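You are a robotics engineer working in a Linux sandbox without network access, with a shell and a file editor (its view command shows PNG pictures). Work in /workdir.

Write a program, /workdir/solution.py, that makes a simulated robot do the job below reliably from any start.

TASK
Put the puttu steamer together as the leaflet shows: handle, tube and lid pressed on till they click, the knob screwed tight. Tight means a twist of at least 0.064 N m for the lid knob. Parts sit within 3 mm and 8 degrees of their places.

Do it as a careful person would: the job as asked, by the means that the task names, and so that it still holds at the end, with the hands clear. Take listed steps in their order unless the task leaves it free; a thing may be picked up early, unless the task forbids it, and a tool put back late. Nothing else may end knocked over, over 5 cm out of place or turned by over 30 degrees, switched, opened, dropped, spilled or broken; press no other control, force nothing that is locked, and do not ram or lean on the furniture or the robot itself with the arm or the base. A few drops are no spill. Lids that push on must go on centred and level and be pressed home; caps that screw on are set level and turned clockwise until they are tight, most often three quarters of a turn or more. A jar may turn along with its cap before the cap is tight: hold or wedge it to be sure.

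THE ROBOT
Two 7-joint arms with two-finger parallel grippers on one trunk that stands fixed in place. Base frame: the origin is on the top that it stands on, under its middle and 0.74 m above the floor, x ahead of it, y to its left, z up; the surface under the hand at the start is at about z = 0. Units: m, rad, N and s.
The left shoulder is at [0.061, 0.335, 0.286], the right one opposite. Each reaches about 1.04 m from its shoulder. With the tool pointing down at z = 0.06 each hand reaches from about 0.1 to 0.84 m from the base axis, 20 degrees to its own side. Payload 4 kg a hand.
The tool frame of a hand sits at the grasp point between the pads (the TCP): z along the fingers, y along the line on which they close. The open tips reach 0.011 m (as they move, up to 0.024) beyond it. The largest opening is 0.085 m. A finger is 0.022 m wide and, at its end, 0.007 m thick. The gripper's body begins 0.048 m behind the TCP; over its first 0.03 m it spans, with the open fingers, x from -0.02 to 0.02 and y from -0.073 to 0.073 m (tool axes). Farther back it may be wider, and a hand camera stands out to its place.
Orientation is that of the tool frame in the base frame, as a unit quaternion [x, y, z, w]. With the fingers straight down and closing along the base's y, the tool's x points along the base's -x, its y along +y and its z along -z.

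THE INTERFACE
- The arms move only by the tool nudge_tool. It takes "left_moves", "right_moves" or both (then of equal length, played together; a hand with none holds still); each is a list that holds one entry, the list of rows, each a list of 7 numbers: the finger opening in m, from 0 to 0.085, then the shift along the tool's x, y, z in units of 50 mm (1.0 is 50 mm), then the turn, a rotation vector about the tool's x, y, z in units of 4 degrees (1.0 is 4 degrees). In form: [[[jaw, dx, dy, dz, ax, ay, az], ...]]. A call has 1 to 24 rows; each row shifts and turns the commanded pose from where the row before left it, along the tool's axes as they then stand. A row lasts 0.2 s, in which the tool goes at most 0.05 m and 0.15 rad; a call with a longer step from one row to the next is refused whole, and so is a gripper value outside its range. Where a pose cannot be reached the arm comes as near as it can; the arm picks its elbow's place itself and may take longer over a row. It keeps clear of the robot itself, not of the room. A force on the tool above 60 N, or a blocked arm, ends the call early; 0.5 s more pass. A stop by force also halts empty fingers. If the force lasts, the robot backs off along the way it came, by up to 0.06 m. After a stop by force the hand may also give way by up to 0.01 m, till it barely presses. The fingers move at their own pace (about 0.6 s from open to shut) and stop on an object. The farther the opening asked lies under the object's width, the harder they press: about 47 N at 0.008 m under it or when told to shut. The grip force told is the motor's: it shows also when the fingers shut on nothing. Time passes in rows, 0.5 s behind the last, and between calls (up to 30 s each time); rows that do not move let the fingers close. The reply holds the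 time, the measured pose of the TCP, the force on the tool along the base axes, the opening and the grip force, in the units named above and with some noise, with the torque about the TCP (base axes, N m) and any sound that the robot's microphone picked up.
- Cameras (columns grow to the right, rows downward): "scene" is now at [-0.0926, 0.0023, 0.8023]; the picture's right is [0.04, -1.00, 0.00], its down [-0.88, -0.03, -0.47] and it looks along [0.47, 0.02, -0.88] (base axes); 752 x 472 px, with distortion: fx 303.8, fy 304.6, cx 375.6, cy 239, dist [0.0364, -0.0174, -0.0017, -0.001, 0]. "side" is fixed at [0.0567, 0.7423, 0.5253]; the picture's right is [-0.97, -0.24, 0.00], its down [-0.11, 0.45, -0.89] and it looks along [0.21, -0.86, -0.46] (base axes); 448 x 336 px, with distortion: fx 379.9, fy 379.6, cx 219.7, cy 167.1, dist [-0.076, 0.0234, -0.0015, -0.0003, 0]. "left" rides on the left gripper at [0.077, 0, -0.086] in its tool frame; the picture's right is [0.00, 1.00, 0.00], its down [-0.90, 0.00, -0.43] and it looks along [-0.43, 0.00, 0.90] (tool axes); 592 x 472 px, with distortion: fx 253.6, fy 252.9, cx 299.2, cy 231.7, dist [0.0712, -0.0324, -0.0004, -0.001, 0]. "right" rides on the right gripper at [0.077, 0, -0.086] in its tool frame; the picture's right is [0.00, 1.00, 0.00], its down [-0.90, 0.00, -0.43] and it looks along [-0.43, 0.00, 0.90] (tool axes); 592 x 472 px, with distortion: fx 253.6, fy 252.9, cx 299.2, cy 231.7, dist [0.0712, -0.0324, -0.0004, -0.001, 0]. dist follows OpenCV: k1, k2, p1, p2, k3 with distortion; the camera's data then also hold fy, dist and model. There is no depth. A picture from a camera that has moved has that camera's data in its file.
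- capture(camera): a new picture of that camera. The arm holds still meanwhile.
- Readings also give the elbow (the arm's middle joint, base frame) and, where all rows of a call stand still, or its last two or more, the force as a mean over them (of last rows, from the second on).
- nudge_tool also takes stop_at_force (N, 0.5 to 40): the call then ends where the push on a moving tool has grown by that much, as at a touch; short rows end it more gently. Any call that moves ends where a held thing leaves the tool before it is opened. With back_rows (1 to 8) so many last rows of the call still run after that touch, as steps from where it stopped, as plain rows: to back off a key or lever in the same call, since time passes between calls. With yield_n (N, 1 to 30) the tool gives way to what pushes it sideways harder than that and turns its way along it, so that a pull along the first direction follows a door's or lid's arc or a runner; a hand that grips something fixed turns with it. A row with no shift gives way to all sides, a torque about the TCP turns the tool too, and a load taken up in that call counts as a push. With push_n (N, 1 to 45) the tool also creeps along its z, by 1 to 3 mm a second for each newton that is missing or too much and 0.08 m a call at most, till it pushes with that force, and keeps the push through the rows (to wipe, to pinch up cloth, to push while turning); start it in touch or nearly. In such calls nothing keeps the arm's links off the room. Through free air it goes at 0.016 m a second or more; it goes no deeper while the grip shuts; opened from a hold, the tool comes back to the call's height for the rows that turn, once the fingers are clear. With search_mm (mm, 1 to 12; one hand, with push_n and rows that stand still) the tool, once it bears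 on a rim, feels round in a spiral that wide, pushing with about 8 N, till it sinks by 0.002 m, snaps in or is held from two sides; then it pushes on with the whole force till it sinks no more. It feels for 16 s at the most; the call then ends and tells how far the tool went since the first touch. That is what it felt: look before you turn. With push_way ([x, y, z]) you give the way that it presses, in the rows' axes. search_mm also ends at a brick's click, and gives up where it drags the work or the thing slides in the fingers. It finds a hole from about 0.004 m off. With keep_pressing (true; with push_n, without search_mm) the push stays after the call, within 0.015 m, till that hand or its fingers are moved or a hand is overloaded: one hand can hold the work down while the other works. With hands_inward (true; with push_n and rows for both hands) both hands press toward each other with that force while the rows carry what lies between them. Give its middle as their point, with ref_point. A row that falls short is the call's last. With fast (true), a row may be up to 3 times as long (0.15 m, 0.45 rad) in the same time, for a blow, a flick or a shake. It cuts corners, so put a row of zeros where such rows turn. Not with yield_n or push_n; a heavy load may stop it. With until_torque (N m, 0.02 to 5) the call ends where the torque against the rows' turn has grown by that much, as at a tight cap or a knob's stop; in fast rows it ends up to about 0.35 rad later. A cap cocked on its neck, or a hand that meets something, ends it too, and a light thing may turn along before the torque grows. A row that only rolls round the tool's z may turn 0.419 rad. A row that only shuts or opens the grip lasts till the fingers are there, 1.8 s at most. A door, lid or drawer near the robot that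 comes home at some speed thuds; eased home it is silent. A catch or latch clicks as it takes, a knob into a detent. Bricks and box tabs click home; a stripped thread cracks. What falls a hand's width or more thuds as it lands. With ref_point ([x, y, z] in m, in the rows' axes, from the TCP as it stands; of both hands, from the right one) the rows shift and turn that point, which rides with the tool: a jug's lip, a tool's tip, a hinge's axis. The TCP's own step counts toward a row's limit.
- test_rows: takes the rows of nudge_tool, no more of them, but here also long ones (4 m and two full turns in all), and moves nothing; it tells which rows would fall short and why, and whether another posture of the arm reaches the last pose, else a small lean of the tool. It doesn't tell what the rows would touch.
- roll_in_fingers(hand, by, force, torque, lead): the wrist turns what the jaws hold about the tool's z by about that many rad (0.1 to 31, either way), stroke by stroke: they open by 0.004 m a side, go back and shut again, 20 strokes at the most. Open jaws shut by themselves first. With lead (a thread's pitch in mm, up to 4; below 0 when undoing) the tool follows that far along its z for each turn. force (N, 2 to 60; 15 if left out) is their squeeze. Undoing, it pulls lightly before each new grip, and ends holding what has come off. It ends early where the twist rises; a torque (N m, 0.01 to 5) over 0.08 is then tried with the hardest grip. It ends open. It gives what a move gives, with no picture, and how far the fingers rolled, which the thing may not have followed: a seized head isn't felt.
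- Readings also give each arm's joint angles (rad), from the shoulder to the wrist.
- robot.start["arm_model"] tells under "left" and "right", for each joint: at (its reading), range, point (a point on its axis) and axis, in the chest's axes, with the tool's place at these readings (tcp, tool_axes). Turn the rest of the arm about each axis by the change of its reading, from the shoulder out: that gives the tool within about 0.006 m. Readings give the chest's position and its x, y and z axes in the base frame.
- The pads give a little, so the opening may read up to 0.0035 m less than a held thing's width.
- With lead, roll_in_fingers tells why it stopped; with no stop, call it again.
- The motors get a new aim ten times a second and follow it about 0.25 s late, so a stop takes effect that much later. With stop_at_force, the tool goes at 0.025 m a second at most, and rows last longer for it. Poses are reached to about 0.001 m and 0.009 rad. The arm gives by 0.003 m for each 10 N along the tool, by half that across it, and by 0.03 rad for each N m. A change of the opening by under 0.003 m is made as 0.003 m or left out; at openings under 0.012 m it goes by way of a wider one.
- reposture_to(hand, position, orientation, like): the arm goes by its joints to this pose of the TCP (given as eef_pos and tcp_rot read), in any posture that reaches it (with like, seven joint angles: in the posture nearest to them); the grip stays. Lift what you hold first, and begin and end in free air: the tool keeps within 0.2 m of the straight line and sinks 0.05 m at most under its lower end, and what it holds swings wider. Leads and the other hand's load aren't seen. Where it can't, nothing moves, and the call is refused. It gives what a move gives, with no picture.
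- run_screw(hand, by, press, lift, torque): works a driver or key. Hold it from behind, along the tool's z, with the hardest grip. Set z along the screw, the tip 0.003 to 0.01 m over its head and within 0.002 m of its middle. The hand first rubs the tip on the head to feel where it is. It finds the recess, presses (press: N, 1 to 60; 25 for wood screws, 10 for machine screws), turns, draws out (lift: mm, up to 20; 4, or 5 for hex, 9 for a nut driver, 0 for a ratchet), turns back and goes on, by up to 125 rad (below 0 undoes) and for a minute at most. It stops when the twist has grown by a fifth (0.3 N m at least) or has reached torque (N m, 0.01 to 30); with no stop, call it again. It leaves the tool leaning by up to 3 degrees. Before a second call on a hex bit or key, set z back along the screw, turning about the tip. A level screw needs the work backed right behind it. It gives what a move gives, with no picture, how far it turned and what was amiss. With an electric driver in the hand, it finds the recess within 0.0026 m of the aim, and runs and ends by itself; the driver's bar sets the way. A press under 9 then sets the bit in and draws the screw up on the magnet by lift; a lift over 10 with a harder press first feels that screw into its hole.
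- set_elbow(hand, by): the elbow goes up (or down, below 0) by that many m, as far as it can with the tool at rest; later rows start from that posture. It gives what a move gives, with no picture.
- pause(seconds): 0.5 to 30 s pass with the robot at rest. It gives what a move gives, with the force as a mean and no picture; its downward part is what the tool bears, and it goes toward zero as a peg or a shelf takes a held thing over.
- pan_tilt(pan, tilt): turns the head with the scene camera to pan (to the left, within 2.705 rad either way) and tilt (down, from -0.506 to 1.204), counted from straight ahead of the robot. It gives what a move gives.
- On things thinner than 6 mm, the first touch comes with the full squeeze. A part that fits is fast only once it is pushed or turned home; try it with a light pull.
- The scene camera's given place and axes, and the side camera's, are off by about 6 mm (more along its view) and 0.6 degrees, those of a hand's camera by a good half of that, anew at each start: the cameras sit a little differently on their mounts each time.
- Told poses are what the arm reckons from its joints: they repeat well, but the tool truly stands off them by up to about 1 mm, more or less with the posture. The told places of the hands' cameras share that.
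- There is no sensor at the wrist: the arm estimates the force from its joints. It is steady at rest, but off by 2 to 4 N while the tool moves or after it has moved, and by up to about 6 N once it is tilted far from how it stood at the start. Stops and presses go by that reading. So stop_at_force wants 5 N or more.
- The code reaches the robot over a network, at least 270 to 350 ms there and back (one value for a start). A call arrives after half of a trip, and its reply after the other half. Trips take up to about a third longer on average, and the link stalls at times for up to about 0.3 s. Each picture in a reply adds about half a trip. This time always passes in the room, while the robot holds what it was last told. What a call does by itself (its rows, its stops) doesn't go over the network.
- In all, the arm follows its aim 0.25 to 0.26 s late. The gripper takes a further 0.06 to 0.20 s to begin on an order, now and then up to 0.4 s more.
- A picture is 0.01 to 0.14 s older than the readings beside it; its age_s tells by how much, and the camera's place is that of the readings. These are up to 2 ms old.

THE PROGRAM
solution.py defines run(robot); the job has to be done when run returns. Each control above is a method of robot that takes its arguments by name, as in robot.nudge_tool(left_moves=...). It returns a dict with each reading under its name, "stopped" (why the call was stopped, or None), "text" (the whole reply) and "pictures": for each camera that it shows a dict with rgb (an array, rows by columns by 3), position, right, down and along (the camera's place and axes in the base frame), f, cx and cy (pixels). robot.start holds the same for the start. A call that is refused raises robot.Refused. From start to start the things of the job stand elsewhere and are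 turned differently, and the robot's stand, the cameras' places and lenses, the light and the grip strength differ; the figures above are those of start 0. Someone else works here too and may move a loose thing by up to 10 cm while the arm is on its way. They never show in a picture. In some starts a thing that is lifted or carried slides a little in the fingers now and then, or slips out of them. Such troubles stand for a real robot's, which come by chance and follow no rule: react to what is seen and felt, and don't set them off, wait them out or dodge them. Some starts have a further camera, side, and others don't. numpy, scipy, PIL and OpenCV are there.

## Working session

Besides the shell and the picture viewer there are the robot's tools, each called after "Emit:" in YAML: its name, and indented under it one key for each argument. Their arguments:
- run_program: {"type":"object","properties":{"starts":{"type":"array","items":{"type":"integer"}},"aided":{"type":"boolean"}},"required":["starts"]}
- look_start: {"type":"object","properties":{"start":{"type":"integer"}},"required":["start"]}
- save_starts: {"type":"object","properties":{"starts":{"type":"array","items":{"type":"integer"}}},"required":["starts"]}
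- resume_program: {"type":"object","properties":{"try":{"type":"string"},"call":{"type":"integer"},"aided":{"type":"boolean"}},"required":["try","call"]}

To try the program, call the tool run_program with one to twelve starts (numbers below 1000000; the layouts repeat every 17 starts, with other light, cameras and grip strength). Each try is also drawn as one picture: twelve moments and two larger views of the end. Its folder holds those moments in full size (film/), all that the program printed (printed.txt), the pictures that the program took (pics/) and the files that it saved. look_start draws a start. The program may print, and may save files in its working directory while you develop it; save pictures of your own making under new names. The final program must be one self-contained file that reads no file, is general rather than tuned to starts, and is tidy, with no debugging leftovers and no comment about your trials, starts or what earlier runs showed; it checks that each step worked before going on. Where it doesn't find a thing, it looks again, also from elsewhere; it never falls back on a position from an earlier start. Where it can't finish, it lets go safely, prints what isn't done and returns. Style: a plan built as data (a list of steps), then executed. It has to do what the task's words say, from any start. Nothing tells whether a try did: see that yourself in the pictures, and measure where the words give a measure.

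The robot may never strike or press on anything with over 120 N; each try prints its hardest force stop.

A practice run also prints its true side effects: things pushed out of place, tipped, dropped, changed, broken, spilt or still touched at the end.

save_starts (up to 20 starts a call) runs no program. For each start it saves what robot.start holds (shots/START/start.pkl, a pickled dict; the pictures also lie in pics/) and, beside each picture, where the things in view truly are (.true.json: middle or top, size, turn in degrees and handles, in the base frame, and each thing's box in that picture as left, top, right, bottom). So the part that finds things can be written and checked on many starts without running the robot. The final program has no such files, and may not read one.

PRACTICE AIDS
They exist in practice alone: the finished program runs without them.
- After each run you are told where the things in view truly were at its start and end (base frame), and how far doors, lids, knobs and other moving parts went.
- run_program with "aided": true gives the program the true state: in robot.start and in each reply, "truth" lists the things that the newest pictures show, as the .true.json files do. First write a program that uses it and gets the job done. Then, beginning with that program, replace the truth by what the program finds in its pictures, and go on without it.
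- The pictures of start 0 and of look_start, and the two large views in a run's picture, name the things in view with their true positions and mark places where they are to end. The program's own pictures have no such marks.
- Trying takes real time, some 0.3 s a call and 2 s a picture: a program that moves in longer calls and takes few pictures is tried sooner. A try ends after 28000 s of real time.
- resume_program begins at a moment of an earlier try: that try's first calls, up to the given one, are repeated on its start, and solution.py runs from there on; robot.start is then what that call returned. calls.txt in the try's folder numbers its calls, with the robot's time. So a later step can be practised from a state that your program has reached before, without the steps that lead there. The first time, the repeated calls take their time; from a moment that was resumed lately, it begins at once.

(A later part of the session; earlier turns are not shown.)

```bash
cd /workdir && cat src/j_search.py src/k_look.py
```

```text
# ---------------------------------------------------------------- finding things in pictures

def measure_table(room, view):
    """Set the table's bounds from where its green ends in the scene camera's picture."""
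    xs, ys = np.arange(0, 1.0, 5 * MM), np.arange(-1.1, 1.1, 5 * MM)
    grid = np.stack([*np.meshgrid(xs, ys, indexing="ij"), np.zeros((len(xs), len(ys)))], -1)
    green = np.uint8(view.sample(view.finishes["table"] * view.unmasked, view.project(grid)) > 0.5)
    _, labels, sizes, _ = cv2.connectedComponentsWithStats(cv2.morphologyEx(green, cv2.MORPH_OPEN, np.ones((5, 5))))
    green = (labels > 0) & (sizes[labels, cv2.CC_STAT_AREA] > 400)
    if green.sum() < 8000:
        raise Trouble("the table does not show")
    room.back = xs[green.sum(1) > 25].max() - 0.01
    room.right, room.left = ys[green.sum(0) > 12][[0, -1]] + (0.01, -0.01)


def rivals(name, other):
    """Whether two things can look alike in colour."""
    return any({FINISHES[name], FINISHES[other]} <= alike for alike in ({"steel", "black"}, {"orange", "brown"}))


class Window:
    """A square of one view around a place, facing the camera, to be compared with a shape's silhouettes."""

    CELLS = 15

    def __init__(self, view, layer, centre, radius, reach):
        self.eye, self.cell = view.eye, radius / self.CELLS
        self.axes, self.depth = frame(centre - self.eye, view.pose[:3, 0]), length(centre - self.eye)
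        self.inner = int(self.CELLS / np.sqrt(max(1 - (radius / self.depth) ** 2, 0.3))) + 4
        self.slide = int(1.2 * reach / self.cell) + 3
        steps = (np.arange(4 * (self.inner + self.slide) + 2) / 2 - 0.25 - self.inner - self.slide) * self.cell
        plane = centre + np.stack(np.meshgrid(steps, steps), -1) @ self.axes[:, :2].T
        fine = view.sample(layer, view.project(plane))
        self.vote, self.say = cv2.split(cv2.resize(fine, None, fx=0.5, fy=0.5, interpolation=cv2.INTER_AREA))
        self.weight = min(1, radius * view.focal[0] / self.depth / 20)

    def cells(self, points):
        p = (points - self.eye) @ self.axes
        return p[..., :2] * (self.depth / self.cell) / np.maximum(p[..., 2:], 0.01)

    def compare(self, skin, centre, places):
        """The vote for the shape with this skin if moved from the centre to each place, and how much of it shows."""
        side = 2 * self.inner + 1
        dots = np.clip(np.round(self.cells(skin + centre) - self.cells(centre) + self.inner), 0, side - 1).astype(int)
        inside = np.zeros((side, side), np.float32)
        inside[dots[:, 1], dots[:, 0]] = 1
        inside = cv2.morphologyEx(inside, cv2.MORPH_CLOSE, np.ones((3, 3)))
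        halo = cv2.dilate(inside, cv2.getStructuringElement(cv2.MORPH_ELLIPSE, (7, 7))) - inside
        inside, halo = inside / inside.sum(), 0.8 * halo / max(halo.sum(), 1)
        maps = np.dstack([cv2.matchTemplate(self.vote, inside - halo, cv2.TM_CCORR),
                          cv2.matchTemplate(self.say, inside, cv2.TM_CCORR)])
        return self.weight * View.sample(maps, self.cells(places) + self.slide)


class Search:
    """The search for one thing in some views: by its colour, then by its silhouette, then by its edges."""

    def __init__(self, room, name, views, shunned=()):
        self.room, self.name, self.views, self.shape = room, name, views, room.shape(name)
        self.shunned = np.reshape(shunned, (-1, 3))
        self.known = room.things(but=(name, "board") if name != "board" else ())
        self.layers = [self.clues(view) for view in views]

    def clues(self, view):
        """Two layers: where the view shows the thing's colour, and where it can tell."""
        usable = view.unmasked * view.within(*(self.room.bounds + [(0.1, 0.02), (-0.02, -0.02)]))
        for other, shape, T in self.known:
            if other in STANDING or self.name == "board" or rivals(self.name, other):
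                usable = usable * (1 - view.cover(shape, T))
        return np.dstack([usable * view.finishes[FINISHES[self.name]], usable])

    def vacant(self, places):
        """Which places neither other things nor earlier misses rule out."""
        free = (length(places[..., None, :2] - self.shunned[:, :2]) > 0.02).all(-1)
        for _, shape, T in () if self.name == "board" else self.known:
            free &= shape.distance(apply(inverse(T), places)) > 9 * MM
        return free

    def spots(self, count=5):
        """The places on the table where most of the thing's colour shows."""
        cell, size = 4 * MM, self.shape.radius
        axes = [np.arange(low, high, cell) for low, high in self.room.bounds.T]
        grid = np.stack(np.meshgrid(*axes, [min(self.shape.centre[2], 0.05) + 8 * MM], indexing="ij"), -1)[:, :, 0]
        vote, say = np.moveaxis(sum(view.sample(layer, view.project(grid))
                                    for view, layer in zip(self.views, self.layers)), -1, 0)
        share = cv2.GaussianBlur(vote / (say + 0.5), (0, 0), 0.5 * size / cell)
        found = []
        while len(found) < count and share.max() > 0.03:
            found.append(grid[np.unravel_index(share.argmax(), share.shape)])
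            share[length(grid - found[-1]) < max(1.5 * size, 0.04)] = 0
        return found

    def poses(self, centre, reach, aloft=False):
        """(Score, pose) for each way of lying at its best place near the centre, the best first."""
        shape = self.shape
        windows = [Window(view, layer, centre, shape.radius, reach) for view, layer in zip(self.views, self.layers)]
        windows = [window for window in windows if window.say.mean() > 0.05]
        steps = np.arange(-reach, reach + 1e-6, max(shape.radius / Window.CELLS / 1.5, reach / 20))
        lifts = steps[::3] if aloft else (0,) if self.name in STANDING else (0, 5 * MM, 10 * MM)
        offsets = np.stack(np.meshgrid(steps, steps, lifts, indexing="ij"), -1).reshape(len(steps), -1, 3)
        vacant = aloft or self.vacant(centre + offsets)
        points, found = shape.skin(round(shape.radius / 11, 4)) - shape.centre, []
        for R in WAYS_TO_LIE[self.name] if windows else ():
            skin = points @ R.T
            rest = centre if aloft else np.r_[centre[:2], -skin[:, 2].min()]
            vote, say = np.moveaxis(sum(window.compare(skin, rest, rest + offsets) for window in windows), -1, 0)
            score = vacant * vote / (say + 0.3 * max(window.weight for window in windows))
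            best = np.unravel_index(score.argmax(), score.shape)
            found.append((score[best], pose(rest + offsets[best] - R @ shape.centre, R)))
        return sorted(found, key=lambda pair: -pair[0])

    def find(self, near=None, reach=0.03, aloft=False):
        """The thing as it best fits the views, near a place or anywhere on the table; None if it does not show."""
        reach = max(reach, 0.6 * self.shape.radius)
        rough = [found[0] for place in (self.spots() if near is None else [near])
                 if (found := self.poses(place, reach, aloft))]
        if not rough:
            return None
        place = apply(max(rough, key=lambda pair: pair[0])[1], self.shape.centre)
        options, guesses = self.poses(place, 0.25 * self.shape.radius, aloft), []
        for score, T in options:
            if len(guesses) < 4 and score > max(0.15, options[0][0] - 0.2) and all(
                    swerve(self.name, T, guess.T) > 30 * DEG for guess in guesses):
                guesses.append(Body(self.shape, T, UPRIGHT if self.name in STANDING else LOOSE))
                guesses[-1].likeness = score
        best = best_fit(guesses, self.views, self.room.solids(but=(self.name,)))
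        for guess in guesses:
            if swerve(self.name, guess.T, best.T) > 15 * DEG:
                best.lead = min(best.lead, best.evidence - guess.evidence)
        return best


# ---------------------------------------------------------------- going to look

def directions(tilts, count):
    """Unit vectors at these angles from the vertical (in degrees), all round."""
    return np.array([np.cos(tilt * DEG) * Z + np.sin(tilt * DEG) * heading(2 * np.pi * k / count)
                     for tilt in tilts for k in range(count if tilt else 1)])


def unlike(views, target, angle=45 * DEG, roll=0):
    """A wish for a camera that sees the target from another side than these views do, and rolled against them."""
    def wish(cameras):
        if not views:
            return 0
        aside = np.min([angle_between(cameras[:, :3, 3] - target, view.eye - target) for view in views], 0)
        rolled = np.min([angle_between(cameras[:, 2, :3], view.pose[2, :3]) for view in views], 0)
        return 8 * np.clip(angle - aside, 0, None) + 3 * np.clip(roll - rolled, 0, None)
    return wish


class Cameras:
    """Takes pictures, and brings a hand's camera to where it sees a thing well."""

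    def __init__(self, rig):
        self.rig, self.room = rig, rig.room
        self.mounts = {camera: np.eye(4) for camera in ("scene", *HANDS)}

    def snap(self, *cameras):
        self.rig.call("pause", seconds=0.5)
        return [self.view(self.rig.robot.capture(camera=camera)["pictures"][camera], camera) for camera in cameras]

    def view(self, picture, camera):
        told = (self.rig.arms[HANDS.index(camera)].tool @ LENS if camera in HANDS
                else pose(picture["position"], frame(picture["along"], picture["right"])))
        fixed = self.rig.fixed
        balls = np.vstack([fixed[fixed[:, 2] < 0.4], *(arm.balls(bulk=arm.bulk(False)) for arm in self.rig.arms)])
        return View(picture, camera, told, self.mounts, balls)

    def look(self, target, distance, tilts, wish=None, name=None, arm=None):
        """A picture of the target from about this distance, by the nearest free hand; wish rates camera poses."""
        free = [arm for arm in self.rig.arms if arm.load is None and arm.claim is None]
        for arm in [arm] if arm else sorted(free, key=lambda arm: length(arm.chain.shoulder - target)):
            if self.aim(arm, target, distance, tilts, wish, name):
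                if arm.other.claim is None and self.hidden(target, apply(arm.tool, LENS[:3, 3]), arm.other.balls(), name):
                    arm.other.park()
                return self.snap(arm.hand)[0]
        raise Trouble("no camera can get a view")

    def aim(self, arm, target, distance, tilts, wish, name):
        obstacles, rolls = arm.obstacles(), heading(np.arange(12) * 30 * DEG + 0.1)
        eyes = target + np.vstack([directions(tilts, 12) * d for d in distance * np.array([1, 1.25, 1.6])])
        cameras = pose(eyes[:, None], frame(target - eyes[:, None], rolls)).reshape(-1, 4, 4)
        cost = [3 * length(eye - target) / distance + 6 * self.hidden(target, eye, obstacles, name) for eye in eyes]
        cost = np.repeat(cost, len(rolls)) + (wish(cameras) if wish else 0)
        tools = cameras @ inverse(LENS)
        for group in np.array_split(np.argsort(cost, kind="stable"), 1 + len(cost) // 300):
            group = group[arm.hand_room(tools[group], arm.bulk(), obstacles) > ROOMY + 2 * MM]
            reach = arm.reach(tools[group], obstacles=obstacles)
            best = np.argsort(reach.cost + cost[group])[:min(3, np.isfinite(reach.cost).sum())]
            if any(arm.travel(reach.q[k]) for k in best):
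                return True
        return False

    def hidden(self, target, eye, balls, name):
        """The share of the target's surroundings that the robot or other things hide from the eye."""
        points = target + 15 * MM * np.array([0 * X, X, -X, Y, -Y])
        covered = screened(points, eye, balls)
        for _, shape, T in self.room.things(but=(name, "board")):
            covered |= shape.hides(apply(inverse(T), points), apply(inverse(T), eye))
        return covered.mean()

    def glance(self):
        """The scene camera's view with the arms out of the way."""
        for arm in self.rig.arms:
            arm.park()
        return self.snap("scene")

    def roam(self):
        """Views of the whole table from the hands' cameras."""
        views = []
        for arm, (x, y) in itertools.product(self.rig.arms, ((0.15, 0.12), (0.45, 0.15), (0.45, 0.48), (0.15, 0.45))):
            with contextlib.suppress(Trouble):
                views.append(self.look(np.array([x, y * arm.side, 0]), 0.36, (0, 15, 30), arm=arm))
        return views
```

```bash
cd /workdir && cat src/l_eyes.py
```

```text
# ---------------------------------------------------------------- keeping track of the things

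def likeness(body, finish, views, others):
    """How much what shows of a body has the colour of this finish."""
    points, values = apply(body.T, body.shape.skin(2 * MM)), []
    for view in views:
        seen = points[view.shows(points)]
        for shape, T in [(body.shape, body.T), *others]:
            seen = seen[~shape.hides(apply(inverse(T), seen + MM * unit(view.eye - seen)), apply(inverse(T), view.eye))]
        if len(seen):
            values.extend(view.sample(view.finishes[finish], view.project(seen)[None])[0])
    return np.mean(values) if values else 0.0


class Eyes(Cameras):
    """Finds the things and keeps the room's poses true to the pictures."""

    def update(self, views, names, near=None):
        """Find these things anew, the known ones only where they lie near a place and show in a view."""
        room = self.room
        for name in names:
            if name in room.mounted or any(arm.load and arm.load.name == name for arm in self.rig.arms):
                continue
            place = room.centre(name) if name in room.poses else None
            if place is not None and (near is not None and length(place - near) > 0.2
                                      or not any(view.shows(place[None])[0] for view in views)):
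                continue
            search = Search(room, name, views)
            for body in map(search.find, [None] if place is None else [place, None]):
                if body and body.likely:
                    room.poses[name] = body.T
                    break

    def find_boards(self, views):
        self.room.boards = []
        while len(self.room.boards) < 4 and (body := Search(self.room, "board", views).find()) and body.likeness > 0.4:
            self.room.boards.append(body.T)

    def calibrate(self):
        """Learn how the cameras truly sit on their mounts, from views of the pot from all sides."""
        room, views = self.room, []
        self.mounts.update({camera: np.eye(4) for camera in self.mounts})
        for arm in self.rig.arms:
            own, target = [], room.poses["pot"][:3, 3] + 0.08 * Z
            for _ in range(4):
                own.append(self.look(target, 0.2, (15, 35, 50), unlike(own, target, roll=1.2), "pot", arm))
            views += own
        overview = self.glance()
        for reaches in ((12, 10, 8, 6, 5, 4, 3, 2, 2), (4, 3, 2, 2)):
            pot = Search(room, "pot", views).find(room.centre("pot"), 0.04)
            if pot is None:
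                break
            boards = [Body(SHAPES["board"], T, UPRIGHT) for T in room.boards]
            fit([pot, *boards], overview + views, room.solids(but=("pot",)), reaches, calibrate=True)
            room.poses["pot"], room.boards = pot.T, [board.T for board in boards]
        if pot is None or not pot.plain:
            room.poses.pop("pot")
            raise Trouble("the views of the pot do not agree")
        return overview + views

    def study(self, name, place):
        """Look at a place from two sides; the views, if they plainly show the thing there or close by."""
        room, views, distance = self.room, [], 0.15 + self.room.shape(name).radius
        for _ in range(5):
            views.append(self.look(place, distance, (10, 25, 40), unlike(views, place), name))
            body = Search(room, name, views).find(place, 0.04, aloft=place[2] > 0.08 and name != "pot")
            if not (body and body.plain):
                views = views[-1:]
                body = Search(room, name, views).find()
                if not (body and body.likely):
                    break
            place, room.poses[name] = body.centre, body.T
            if sum(length(view.eye - place) < 1.6 * distance for view in views) > (1 if body.lead > 10 else 2):
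                return views
        return None

    def leads(self, name):
        """Places where a thing may be, each from a wider search than the one before."""
        room, tried = self.room, []
        if name in room.poses:
            yield room.centre(name)
        elif name in SEATS and "pot" in room.poses:
            self.inspect(name)
            if name in room.poses or name in room.mounted:
                yield room.centre(name) if name in room.poses else None
        for gather in (self.glance, self.roam):
            room.poses.pop(name, None)
            views = gather()
            for _ in range(3):
                if body := Search(room, name, views, tried).find():
                    tried.append(body.centre)
                    yield body.centre

    def locate(self, name):
        """Measure closely where a thing is, and its neighbours; the views that did it."""
        for place in self.leads(name):
            if name in self.room.mounted:
                return []
            if views := self.study(name, place):
                if name != "pot":
                    self.update(views, [other for other in THINGS[1:] if other != name], place)
                return views
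        for other in SEATS:
            self.room.poses.pop(other, None)
        raise Trouble(f"the {name} is nowhere to be seen")

    def stirs(self, name):
        """Whether a thing moves by itself, as the scene camera sees it in a few pictures in a row."""
        room, pixels = self.room, []
        for view in self.snap(*["scene"] * 5):
            body = Body(SHAPES[name], room.poses[name])
            fit([body], [view], room.solids(but=(name,)), (3, 2, 2))
            pixels.append(view.project(body.centre))
        return length(np.ptp(pixels, axis=0)) > 0.6

    def spot(self, name, view, within=0.04):
        """Find a thing by one view alone, close to where it was."""
        place = self.room.centre(name)
        body = Search(self.room, name, [view]).find(place, 0.04)
        if not (body and body.plain and length(body.centre - place) < within):
            raise Trouble(f"the {name} is not where it was")
        self.room.poses[name] = body.T

    def confirm(self, name, views):
        """Check that a thing still is where it was, in the last of these views too, and measure it with them all."""
        room = self.room
        body = Body(room.shape(name), room.poses[name], UNMOVED if name in STANDING else LOOSE)
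        fit([body], views, room.solids(but=(name,)))
        if body.plain:
            room.poses[name] = body.T
        elif len(views) == 1 and name != "pot":
            self.spot(name, views[0], 0.015)
        else:
            raise Trouble(f"the {name} is not where it was")

    def watch_seat(self, arm):
        """Bring the other hand's camera to see the held part and its seat from the side, and measure both."""
        name, views = arm.load.name, self.snap(arm.hand)
        mouth = self.room.seat(name, SEATS[name].entry + 0.01)

        def slantwise(cameras):
            x, y, _ = apply(inverse(mouth), cameras[:, :3, 3]).T
            return 10 * abs(np.arctan2(abs(y), x) - 40 * DEG)

        wish = slantwise if name == "handle" else unlike(views, mouth[:3, 3], 70 * DEG)
        self.gauge(arm, views + [self.look(mouth[:3, 3], 0.18, (55, 70, 80), wish, "pot", arm.other)])

    def gauge(self, arm, views, steamer=True):
        """Measure how the part sits in this arm's fingers, and with it the steamer."""
        room, name, tool = self.room, arm.load.name, arm.tool
        pot = [Body(room.steamer, room.poses["pot"], UNMOVED)] if steamer else []
        others = room.solids(but=("pot",) if steamer else ())
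        pads = pose((fingertip(arm.width) - 8 * MM) * Z)
        planned = inverse(arm.load.grasp.tool @ pads)
        slid = untwist(inverse(pads) @ arm.load.place @ inverse(planned)) * (1, 0, 1, 0, 1, 0)

        def guess(slide):
            return Body(SHAPES[name], tool @ pads @ twist(slid + slide) @ planned, GRIPPED, tool[:3, :3])

        part = guess(np.zeros(6))
        fit([part, *pot], views, others)
        if not part.sure:
            slides = itertools.product((-5 * MM, 0, 5 * MM), [0], (-4 * MM, 0, 4 * MM, 8 * MM), [0], (-0.2, 0, 0.2), [0])
            part = best_fit([guess(np.array(slide)) for slide in slides], views, room.solids())
            fit([part, *pot], views, others)
        if not all(body.plain for body in (part, *pot)):
            raise Trouble(f"the {name} or the steamer is not where it was")
        arm.load = arm.load._replace(place=inverse(tool) @ part.T)
        room.poses.update(("pot", body.T) for body in pot)

    def inspect(self, name, views=()):
        """Count a part to the steamer only if views show it on its way home; tells whether they do."""
        if views and self.examine(name, views):
            return True
        target, views = self.room.seat(name, SEATS[name].entry)[:3, 3], []
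        for _ in range(2):
            views.append(self.look(target, 0.2, (40, 55, 70), unlike(views, target, 60 * DEG), "pot"))
        if not self.examine(name, views) and name not in self.room.poses:
            body = Search(self.room, name, views).find(target, 0.04, aloft=True)
            if body and body.plain:
                self.room.poses[name] = body.T
        return name in self.room.mounted

    def examine(self, name, views):
        room, seat = self.room, SEATS[name]
        room.mount(name, None)
        others, trials = room.solids(but=("pot",)), []
        for height in (None, *np.linspace(seat.home, seat.entry, min(5, 2 + int((seat.entry - seat.home) / 0.007)))):
            trials.append([Body(room.steamer, room.poses["pot"], UPRIGHT)]
                          + ([] if height is None else [Body(SHAPES[name], room.seat(name, height))]))
            fit(trials[-1], views, others)
        steamer, *found = max(trials, key=lambda bodies: sum(body.evidence for body in bodies))
        if steamer.plain:
            room.poses["pot"] = steamer.T
        for part in found:
            part.likeness = likeness(part, FINISHES[name], views, room.solids())
            (x, y, z), off = (inverse(room.seat(name, 0)) @ part.T)[:3, 3], swerve(name, part.T, room.poses["pot"])
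            if part.plain and np.hypot(x, y) < 3 * MM and off < 10 * DEG and z < (seat.entry + seat.loose) / 2 + seat.give:
                room.mount(name, pose((seat.out, 0, seat.home if z < seat.home + 2.5 * MM else z)))
            elif part.plain:
                room.poses[name] = part.T
        return name in room.mounted
```

```bash
cd /workdir && cat src/m_hands.py src/o_plan.py
```

```text
# ---------------------------------------------------------------- taking, passing and setting down

Grasp = namedtuple("Grasp", "cost tool width opening")
Target = namedtuple("Target", "poses lift")

SPINS = np.array([turn(Z, angle) for angle in np.arange(24) * 15 * DEG])


def spins(name):
    """The turns about a thing's own axis that make no difference to it."""
    return SPINS[:1] if name in ("handle", "shaft") else SPINS


@functools.cache
def grasps(name):
    """The ways to hold a thing, with the tool's pose in the thing's axes, the most wanted first."""
    found = []
    for pinch in PINCHES[name]:
        width, opening = pinch.width * MM, pinch.opening * MM
        for lean, side in itertools.product(pinch.leans, (1, -1)):
            way = rotation(pinch.closing * lean * DEG) @ pinch.way
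            tool = pose(np.array(pinch.point) * MM - way * (fingertip(width) - pinch.bite * MM),
                        frame(way, side * np.cross(pinch.closing, way)))
            if way[2] < -0.5:
                lowest = apply(tool, hand_balls(width)[:, :3])[:, 2].min()
                tool = shifted(tool, max(0, 2.3 * MM - lowest) * Z)
            balls = carried(tool[None], hand_balls(opening))[0]
            if name not in SHAPES or (SHAPES[name].distance(balls[:, :3]) - balls[:, 3]).min() > 1.5 * MM:
                found.append(Grasp(pinch.cost + min(abs(lean - pinch.leans[0]), 90) / 25 + 0.4 * tool[2, 0],
                                   tool, width, opening))
    return sorted(found, key=lambda grasp: grasp.cost)


def cheapest(options):
    return min(options, key=lambda option: option.cost, default=None)


class Hands:
    """Picks parts up, passes them from hand to hand and sets them down."""

    def __init__(self, rig, eyes):
        self.rig, self.room, self.eyes, self.arms = rig, rig.room, eyes, rig.arms

    def go(self, options):
        """Travel to the start of the first of these options that can be reached."""
        for option in options[:3]:
            if option.arm.travel(option.q, option.stages):
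                return option
        raise Trouble("an arm finds no way")

    def leaves(self, arm, grasp, target, since=None):
        """The ways to bring a part in this grasp to its target and let go."""
        return arm.options(grasp, target.poses @ grasp.tool, pose(target.lift * Z), leaving=True, since=since)

    def choose(self, name, target):
        """The best way to take a part so that it can go to its target, by way of the other hand if need be."""
        direct, spare = [], []
        for grasp in grasps(name):
            if direct and grasp.cost + 2.5 > cheapest(direct).cost:
                break
            for arm in self.arms:
                tools = self.room.poses[name] @ spins(name) @ grasp.tool
                for take in arm.options(grasp, tools, pose(0.08 * Z), (name,))[:1]:
                    leave = cheapest(self.leaves(arm, grasp, target, take.q))
                    if leave:
                        direct.append(take._replace(cost=take.cost + leave.cost - grasp.cost))
                    else:
                        spare.append(take)
        passable = (take for take in sorted(spare, key=lambda take: take.cost)
                    if any(self.partners(take.arm.other, name, take.grasp, target)))
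        if take := cheapest(direct) or next(passable, None):
            return take
        raise Trouble(f"no hand can get at the {name}")

    def fetch(self, name, target, views):
        """Pick a part up; the arm that holds it."""
        take = self.choose(name, target)
        arm, grasp = take.arm, take.grasp._replace(tool=inverse(self.room.poses[name]) @ take.stages[2])
        arm.grip(grasp.opening)
        self.go([take])
        arm.move(take.stages[1])
        self.eyes.confirm(name, views + self.eyes.snap(arm.hand))
        self.close_on(arm, grasp, self.room.poses[name])
        arm.load = Load(name, inverse(arm.tool) @ self.room.poses.pop(name), grasp)
        arm.move(shifted(arm.aimed, 0.03 * Z), 0.006)
        arm.withdraw()
        return arm

    def close_on(self, arm, grasp, T):
        """Bring the open fingers round a thing at this pose and shut them on it."""
        tool = T @ grasp.tool
        arm.place(backed(tool, 0.022))
        if arm.feel(tool, 0.004, 9) and gap(arm.tool, tool)[0] > 2.5 * MM:
            raise Trouble("the fingers met something on their way")
        arm.grip(0)
        if abs(arm.width - grasp.width) > 4 * MM:
            arm.grip(grasp.opening)
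            raise Trouble("the fingers did not close on the thing as planned")

    def partners(self, taker, name, held, target):
        """The grasps with which an arm can take a part out of the other hand and bring it to its target."""
        giving = np.vstack([*carried(np.array([backed(held.tool, d) for d in (0, 0.02)]), hand_balls(held.opening)),
                            carried(held.tool[None], hand_balls(held.width))[0]])
        for grasp in grasps(name):
            tools = spins(name) @ grasp.tool
            room = np.min([apart(carried(backed(tools, back), hand_balls(opening)), giving).min(1) for back, opening in
                           ((0, grasp.width), (0, grasp.opening), (0.02, grasp.opening))], 0)
            if room.max() > 2 * MM and self.leaves(taker, grasp, target):
                for k in np.argsort(-room)[:2]:
                    if room[k] > 2 * MM:
                        yield grasp._replace(tool=tools[k])

    def meeting(self, giver, grasp):
        """A posture for each arm in which the other hand faces the held part with this grasp, or None."""
        taker, fixed, opened = giver.other, self.rig.fixed, hand_balls(grasp.opening)
        places = np.array(list(itertools.product((0.28, 0.36, 0.44), (-0.15, 0, 0.15), (0.14, 0.22, 0.3, 0.38))))
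        turns = frame(directions((90, 115, 140), 12)[:, None], directions((20, 70, 110, 160), 3)).reshape(-1, 3, 3)
        mine = pose(places[:, None], turns).reshape(-1, 4, 4)
        theirs = mine @ giver.load.place @ grasp.tool
        cost = 4 * mine[:, 2, 3] + sum(angle_between(tools[:, :3, 2], (0.3, -arm.side, -0.3)) ** 2
                                       for arm, tools in ((giver, mine), (taker, theirs)))
        for group in np.array_split(np.argsort(cost)[:3000], 10):
            group = group[giver.hand_room(backed(mine[group], 0.03), giver.bulk(), fixed) > ROOMY]
            group = group[giver.hand_room(mine[group], giver.bulk(), fixed) > ROOMY]
            group = group[taker.hand_room(backed(theirs[group], 0.07), opened, fixed) > ROOMY]
            giving = giver.reach(mine[group], [backed(mine[group], 0.05)], fixed)
            taking = taker.reach(backed(theirs[group], 0.07), [theirs[group]], fixed)
            total = giving.cost + taking.cost + cost[group]
            for k in np.argsort(total)[:np.isfinite(total).sum()]:
                links = taker.sweep(taking.q[k], [theirs[group[k]]], opened[-20:])
                if apart(links, giver.balls(giving.q[k])).min() > ROOMY:
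                    return giving.q[k], taking.q[k]
        return None

    def hand_over(self, giver, target):
        """Pass the held part to the other hand, which holds it in a better way; that hand's arm."""
        taker, name = giver.other, giver.load.name
        held = giver.load.grasp._replace(tool=inverse(giver.load.place))
        plans = ((grasp, self.meeting(giver, grasp)) for grasp in self.partners(taker, name, held, target))
        grasp, postures = next((plan for plan in itertools.islice(plans, 6) if plan[1]), (None, None))
        if grasp is None or not giver.travel(postures[0]):
            raise Trouble(f"the hands cannot meet to pass the {name}")
        giver.claim = giver.balls()
        taker.grip(grasp.opening)
        if not taker.travel(postures[1]):
            raise Trouble(f"the hands cannot meet to pass the {name}")
        self.eyes.gauge(giver, self.eyes.snap(*HANDS), steamer=False)
        taker.move(backed(giver.held @ grasp.tool, 0.04))
        self.eyes.gauge(giver, self.eyes.snap(*HANDS), steamer=False)
        self.close_on(taker, grasp, giver.held)
        taker.load = Load(name, inverse(taker.tool) @ giver.held, grasp)
        giver.release(held.opening)
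        giver.withdraw()
        return taker

    def bring(self, arm, target):
        """Carry the held part to above its target; the option by which it goes on."""
        for _ in range(2):
            grasp = arm.load.grasp._replace(tool=inverse(arm.load.place))
            if options := self.leaves(arm, grasp, target):
                return self.go(options)
            arm = self.hand_over(arm, target)
        raise Trouble(f"the {arm.load.name} cannot be brought to its place")

    def free_spot(self, name, side):
        """A target where a part can stand on the bare table, away from everything and on this side."""
        places = np.array(list(itertools.product(np.arange(0.25, 0.5, 0.02), np.arange(-0.5, 0.5, 0.02), [0])))
        room = np.min([shape.distance(apply(inverse(T), places + 5 * MM * Z)) - (0.07 if other != "board" else 0)
                       for other, shape, T in self.room.things(but=(name,))], 0)
        room = np.minimum(room, np.minimum(places[:, 1] - self.room.right, self.room.left - places[:, 1]) - 0.08)
        merit = np.minimum(room, 0.06) - 0.05 * length(places - (0.4, 0.42 * side, 0))
        return Target(pose(places[merit.argmax()] + 3 * MM * Z) @ SPINS, 0.08)

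    def set_down(self, arm, target):
        """Stand the held part on the table and let go."""
        option = self.bring(arm, target)
        arm, name = option.arm, option.arm.load.name
        arm.place(shifted(option.stages[1], 0.01 * Z))
        arm.feel(shifted(option.stages[1], -0.012 * Z))
        self.room.poses[name] = arm.held
        arm.release(option.grasp.opening)
        arm.withdraw()


# ---------------------------------------------------------------- the plan

Step = namedtuple("Step", "text action arguments", defaults=((),))

PLAN = [
    Step("survey the table", Job.survey),
    Step("keep the tube from rolling away", Job.secure, ("tube",)),
    Step("calibrate the cameras", Job.calibrate),
    Step("make room for the handle", Job.make_room),
    Step("set the handle on its tab", Job.put_on, ("handle",)),
    Step("press the handle on till it clicks", Job.press_home, ("handle",)),
    Step("set the gasket on the neck", Job.put_on, ("ring",)),
    Step("push the gasket down onto its ledge", Job.press_home, ("ring",)),
    Step("lay the steam disc on the neck", Job.put_on, ("disc",)),
    Step("set the tube over the neck", Job.put_on, ("tube",)),
    Step("press the tube on till it clicks", Job.press_home, ("tube",)),
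    Step("slide the sleeve onto the tube", Job.put_on, ("sleeve",)),
    Step("set the lid on the tube", Job.put_on, ("lid",)),
    Step("press the lid on till it clicks", Job.press_home, ("lid",)),
    Step("set the knob on its stud", Job.put_on, ("knob",)),
    Step("screw the knob tight", Job.screw_tight, ("knob",)),
    Step("take the hands clear", Job.clear_hands),
]
ATTEMPTS = 8


def carry_out(job, step):
    """Try a step till its own checks pass; tells whether they did."""
    for attempt in range(ATTEMPTS):
        try:
            if attempt:
                job.recover()
            step.action(job, *step.arguments)
            return True
        except (Trouble, job.rig.robot.Refused) as trouble:
            print(f"{step.text}: {trouble}")
    return False


def run(robot):
    job = Job(robot)
    for number, step in enumerate(PLAN):
        if not carry_out(job, step):
            carry_out(job, PLAN[-1])
            print("Not done:", "; ".join(step.text for step in PLAN[number:-1] or PLAN[-1:]))
            return
    print("The steamer is put together.")
```

```bash
cd /workdir && cat src/n_job.py
```

```text
# ---------------------------------------------------------------- the job's steps

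class Job:
    """The steps of putting the steamer together; each checks its own result and raises Trouble otherwise."""

    FORCES = (12, 20, 28, 36, 45)
    TWIST = 0.1

    def __init__(self, robot):
        self.room = Room()
        self.rig = Rig(robot, self.room)
        self.eyes = Eyes(self.rig)
        self.hands = Hands(self.rig, self.eyes)
        self.first_views = [self.eyes.view(robot.start["pictures"][hand], hand) for hand in HANDS]
        self.clicked, self.calibrated = set(), False

    holder = property(lambda self: next((arm for arm in self.rig.arms if arm.load), None))

    def survey(self):
        """Measure the table and find the large things on it."""
        self.rig.call("pan_tilt", pan=0.0, tilt=1.1)
        views = self.eyes.snap("scene") + self.first_views if self.first_views else self.eyes.glance()
        self.first_views = []
        measure_table(self.room, views[0])
        self.eyes.update(views, ("leaflet", "pot", "tube"))
        self.eyes.find_boards(views)
        if not {"leaflet", "pot"} <= set(self.room.poses):
            raise Trouble("the pot or the leaflet does not show")

    def calibrate(self):
        if "pot" not in self.room.poses:
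            self.survey()
        views = self.eyes.calibrate()
        self.calibrated = True
        measure_table(self.room, views[0])
        self.eyes.find_boards(views)
        self.eyes.update(views, [name for name in THINGS if name != "pot"])

    def secure(self, name):
        """Stand a part up on the bare table if it rocks or rolls where it lies."""
        if not self.holder:
            if name not in self.room.poses or not self.eyes.stirs(name):
                return
            self.eyes.spot(name, self.eyes.look(self.room.centre(name), 0.22, (10, 25), name=name))
        target = self.hands.free_spot(name, self.holder.side if self.holder else np.sign(self.room.centre(name)[1]))
        self.hands.set_down(self.holder or self.hands.fetch(name, target, []), target)

    def roomy_turn(self):
        """The least turn of the pot after which its handle will crowd neither the robot nor the other things."""
        room, angles = self.room, np.arange(-180, 180, 5) * DEG
        taken = [np.c_[apply(T, shape.points), np.zeros(len(shape.points))]
                 for _, shape, T in room.things(but=("pot", "board", "handle"))]
        taken = np.vstack([self.rig.fixed, *taken])
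        taken = taken[taken[:, 2] < 0.2] * (1, 1, 0, 1)
        handles = room.poses["pot"] @ np.array([turn(Z, angle) for angle in angles])
        handles = carried(handles, beads((0.085, 0, 0, 0.012), (0.175, 0, 0, 0.012), 5))
        cramped = 0.045 - apart(handles, taken).min(1)
        behind = 0.17 - handles[:, -1, 0]
        return angles[np.argmin(np.maximum(cramped, 0) / 0.01 + np.maximum(behind, 0) / 0.04 + abs(angles))]

    def make_room(self):
        """Turn the pot on the spot, if its handle would otherwise be in the way."""
        for _ in range(5):
            angle, pot = np.clip(self.roomy_turn(), -50 * DEG, 50 * DEG), self.room.poses["pot"]
            if abs(angle) < 12 * DEG:
                return
            onward = pot @ turn(Z, angle) @ inverse(pot)
            if not (option := self.hold_on("neck", self.rig.arms, onward)):
                raise Trouble("no hand can turn the pot")
            with self.holding(option):
                option.arm.move(onward @ option.arm.aimed)
                self.room.poses["pot"] = onward @ self.room.poses["pot"]
            self.eyes.locate("pot")

    def put_on(self, name):
        """Fetch a part and slide it onto its seat."""
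        room, seat = self.room, SEATS[name]
        views = [] if self.holder or name in room.mounted else self.eyes.locate(name)
        if name in room.mounted:
            return
        target = Target(room.seat(name, seat.loose + 3 * MM) @ spins(name), seat.entry - seat.loose + 0.04)
        option = self.hands.bring(self.holder or self.hands.fetch(name, target, views), target)
        arm = option.arm
        arm.claim = arm.sweep(arm.q, option.stages, np.vstack([arm.bulk(), hand_balls(option.grasp.opening)]))
        self.eyes.watch_seat(arm)
        self.slide_on(arm)
        if name in ("tube", "lid"):
            self.push_till_click(arm, name)
        room.mount(name, inverse(room.poses["pot"]) @ arm.held)
        arm.release(option.grasp.opening)
        arm.withdraw()
        if not self.eyes.inspect(name, self.eyes.snap(*HANDS)):
            self.clicked.discard(name)
            raise Trouble(f"the {name} did not stay on")

    def over_seat(self, arm, height):
        """The tool's pose that holds its part upright on the line of its seat, at this height."""
        T = self.room.seat(arm.load.name, height)
        if arm.load.name in ROUND:
            T[:3, :3] = swing(arm.held[:3, 2], Z) @ arm.held[:3, :3]
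        return T @ inverse(arm.load.place)

    def engage(self, arm, searching):
        """Aim the held part at its seat and lower it a little way on; tells whether it went on, else lifts it."""
        name, seat = arm.load.name, SEATS[arm.load.name]
        engaged = max(seat.entry - 5 * MM, seat.loose)
        passed = (seat.entry + engaged) / 2 + seat.give
        if gap(arm.tool, self.over_seat(arm, seat.entry))[1] > 15 * DEG:
            raise Trouble(f"the {name} has turned in the fingers")
        arm.move(self.over_seat(arm, seat.entry + 6 * MM), 0.01)
        self.eyes.gauge(arm, self.eyes.snap(*HANDS))
        arm.place(self.over_seat(arm, seat.entry + 3 * MM))
        arm.feel(self.over_seat(arm, engaged), force=5)
        if searching and arm.held[2, 3] > passed:
            arm.push(9, search_mm=3)
            arm.ease()
        self.eyes.gauge(arm, self.eyes.snap(*HANDS))
        x, y, z = (inverse(self.room.seat(name, 0)) @ arm.held)[:3, 3]
        if np.hypot(x, y) < 2 * MM and z < passed:
            return True
        arm.move(shifted(arm.aimed, 0.014 * Z))
        return False

    def slide_on(self, arm):
        """Lower the held part onto its seat; if it keeps meeting the rim, hold the steamer and feel for the way."""
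        name, seat = arm.load.name, SEATS[arm.load.name]
        if not any(self.engage(arm, False) for _ in range(2)):
            with self.holding(self.hold_on(HOLDS[name], [arm.other]), pressing=name == "handle"):
                if not any(self.engage(arm, True) for _ in range(2)):
                    raise Trouble(f"the {name} does not go on")
        if arm.held[2, 3] > seat.loose + 8 * MM:
            arm.feel(shifted(arm.aimed, (seat.loose + 3 * MM - arm.held[2, 3]) * Z), 0.003, 8)
        if seat.entry - 5 * MM > seat.loose:
            arm.feel(shifted(arm.aimed, (seat.loose - arm.held[2, 3] - (name != "handle") * 3 * MM) * Z))

    def push_till_click(self, arm, name):
        heard = len(self.rig.sounds)
        for force in self.FORCES:
            arm.push(force)
            if any("snap" in sound or "click" in sound for sound in self.rig.sounds[heard:]):
                self.clicked.add(name)
                return

    def press_home(self, name):
        """Press a part down with the fingertips: the ring till it lies on its ledge, the others till they click."""
        self.put_on(name)
        room, seat, press = self.room, SEATS[name], PRESSES[name]
        if name in self.clicked:
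            return
        grasp = Grasp(0, pose((press.top + fingertip(press.opening)) * Z, frame(-Z, X)), press.opening, press.opening)
        tools = room.poses["pot"] @ room.mounted[name] @ pose(3 * MM * Z) @ SPINS @ grasp.tool
        with self.working(grasp, tools, "neck" if name == "handle" else None) as arm:
            above = room.poses["pot"] @ room.mounted[name]
            tool = pose(above[:3, 3] + grasp.tool[:3, 3], frame(-Z, arm.tool[:3, 0]))
            arm.place(shifted(tool, 0.012 * Z))
            if name == "ring":
                arm.feel(shifted(tool, (seat.home - above[2, 3] - 0.012) * Z), 0.002, 28)
            else:
                arm.feel(shifted(tool, -0.006 * Z))
                self.push_till_click(arm, name)
            arm.ease()
            arm.grip(press.opening + 0.01)
        if not self.eyes.inspect(name) or room.mounted[name][2, 3] > seat.home + MM:
            self.clicked.discard(name)
            raise Trouble(f"the {name} is not home")
        if name != "ring" and name not in self.clicked:
            raise Trouble(f"the {name} has not clicked")

    def screw_tight(self, name):
        """Turn the knob on its stud till the twist rises, while the other hand holds the steamer."""
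        self.put_on(name)
        room, grasp = self.room, grasps(name)[0]
        tools = room.poses["pot"] @ room.mounted[name] @ SPINS @ grasp.tool
        tight = False
        with self.working(grasp, tools, "stack", rolling=True) as arm:
            self.hands.close_on(arm, grasp, pose((room.poses["pot"] @ room.mounted[name])[:3, 3],
                                                 frame(Z, arm.tool[:3, :3] @ grasp.tool[0, :3])))
            for _ in range(4):
                reply = self.rig.call("roll_in_fingers", hand=arm.hand, by=20, force=15, torque=self.TWIST, lead=1.0)
                print({k: v for k, v in reply.items() if not k.startswith(("left_", "right_", "chest", "head", "text", "truth"))})
                if reply["fingers rolled"] < 12:
                    tight = True
                    break
            arm.grip(grasp.opening)
        if not self.eyes.inspect(name) or room.mounted[name][2, 3] > SEATS[name].home + MM or not tight:
            raise Trouble(f"the {name} is not tight")

    @contextlib.contextmanager
    def working(self, grasp, tools, hold, rolling=False):
        """Bring a hand over one of these poses on the steamer, which the other hand may hold meanwhile."""
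        work, steady = self.share_out(grasp, tools, hold, rolling)
        with self.holding(steady, pressing=hold == "neck"):
            work.arm.grip(grasp.opening)
            self.hands.go([work])
            try:
                work.arm.move(work.stages[1])
                self.eyes.confirm("pot", self.eyes.snap(work.arm.hand))
                yield work.arm
            finally:
                work.arm.withdraw()

    def share_out(self, grasp, tools, hold, rolling):
        """The best option for the working hand and, if the steamer is to be held, one that suits it for the other."""
        pairs, opened = [], hand_balls(grasp.opening)
        for arm in self.rig.arms:
            for work in arm.options(grasp, tools, pose(0.05 * Z), ("pot",) if rolling else ())[:12:3]:
                arm.claim = arm.sweep(work.q, work.stages, opened)
                if rolling:
                    arm.claim = np.vstack([arm.claim, *carried(tools[::2], opened)])
                steady = hold and self.hold_on(hold, [arm.other])
                arm.claim = None
                if steady or not hold:
                    pairs.append((work.cost + (steady.cost if hold else 0), work, steady))
        if not pairs:
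            raise Trouble("the hands cannot get at the steamer")
        return min(pairs, key=lambda pair: pair[0])[1:]

    def hold_on(self, hold, arms, onward=np.eye(4)):
        """The best option for one of these arms to hold the steamer and make a motion with it, or None."""
        for way in grasps(hold):
            tools = self.room.poses["pot"] @ spins(hold) @ way.tool
            if best := cheapest([option for arm in arms for option in arm.options(way, tools, onward, ("pot",))]):
                return best
        return None

    @contextlib.contextmanager
    def holding(self, option, pressing=False):
        """Hold the steamer meanwhile by this option, if any, and press it onto the table if asked."""
        if not option:
            yield
            return
        arm, grasp = option.arm, option.grasp._replace(tool=inverse(self.room.poses["pot"]) @ option.stages[2])
        arm.grip(grasp.opening)
        self.hands.go([option])
        arm.claim = arm.sweep(arm.q, option.stages, hand_balls(grasp.opening))
        try:
            arm.move(option.stages[1])
            self.eyes.confirm("pot", self.eyes.snap(arm.hand))
            self.hands.close_on(arm, grasp, self.room.poses["pot"])
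            if pressing:
                arm.push(40, keep_pressing=True)
            yield
        finally:
            arm.release(grasp.opening)
            arm.withdraw()

    def recover(self):
        """Get the hands into free air and see where the steamer now stands."""
        for arm in self.rig.arms:
            arm.withdraw()
        if self.calibrated:
            self.eyes.locate("pot")

    def clear_hands(self):
        if arm := self.holder:
            self.hands.set_down(arm, self.hands.free_spot(arm.load.name, arm.side))
        for arm in self.rig.arms:
            arm.withdraw()
            arm.park()
```

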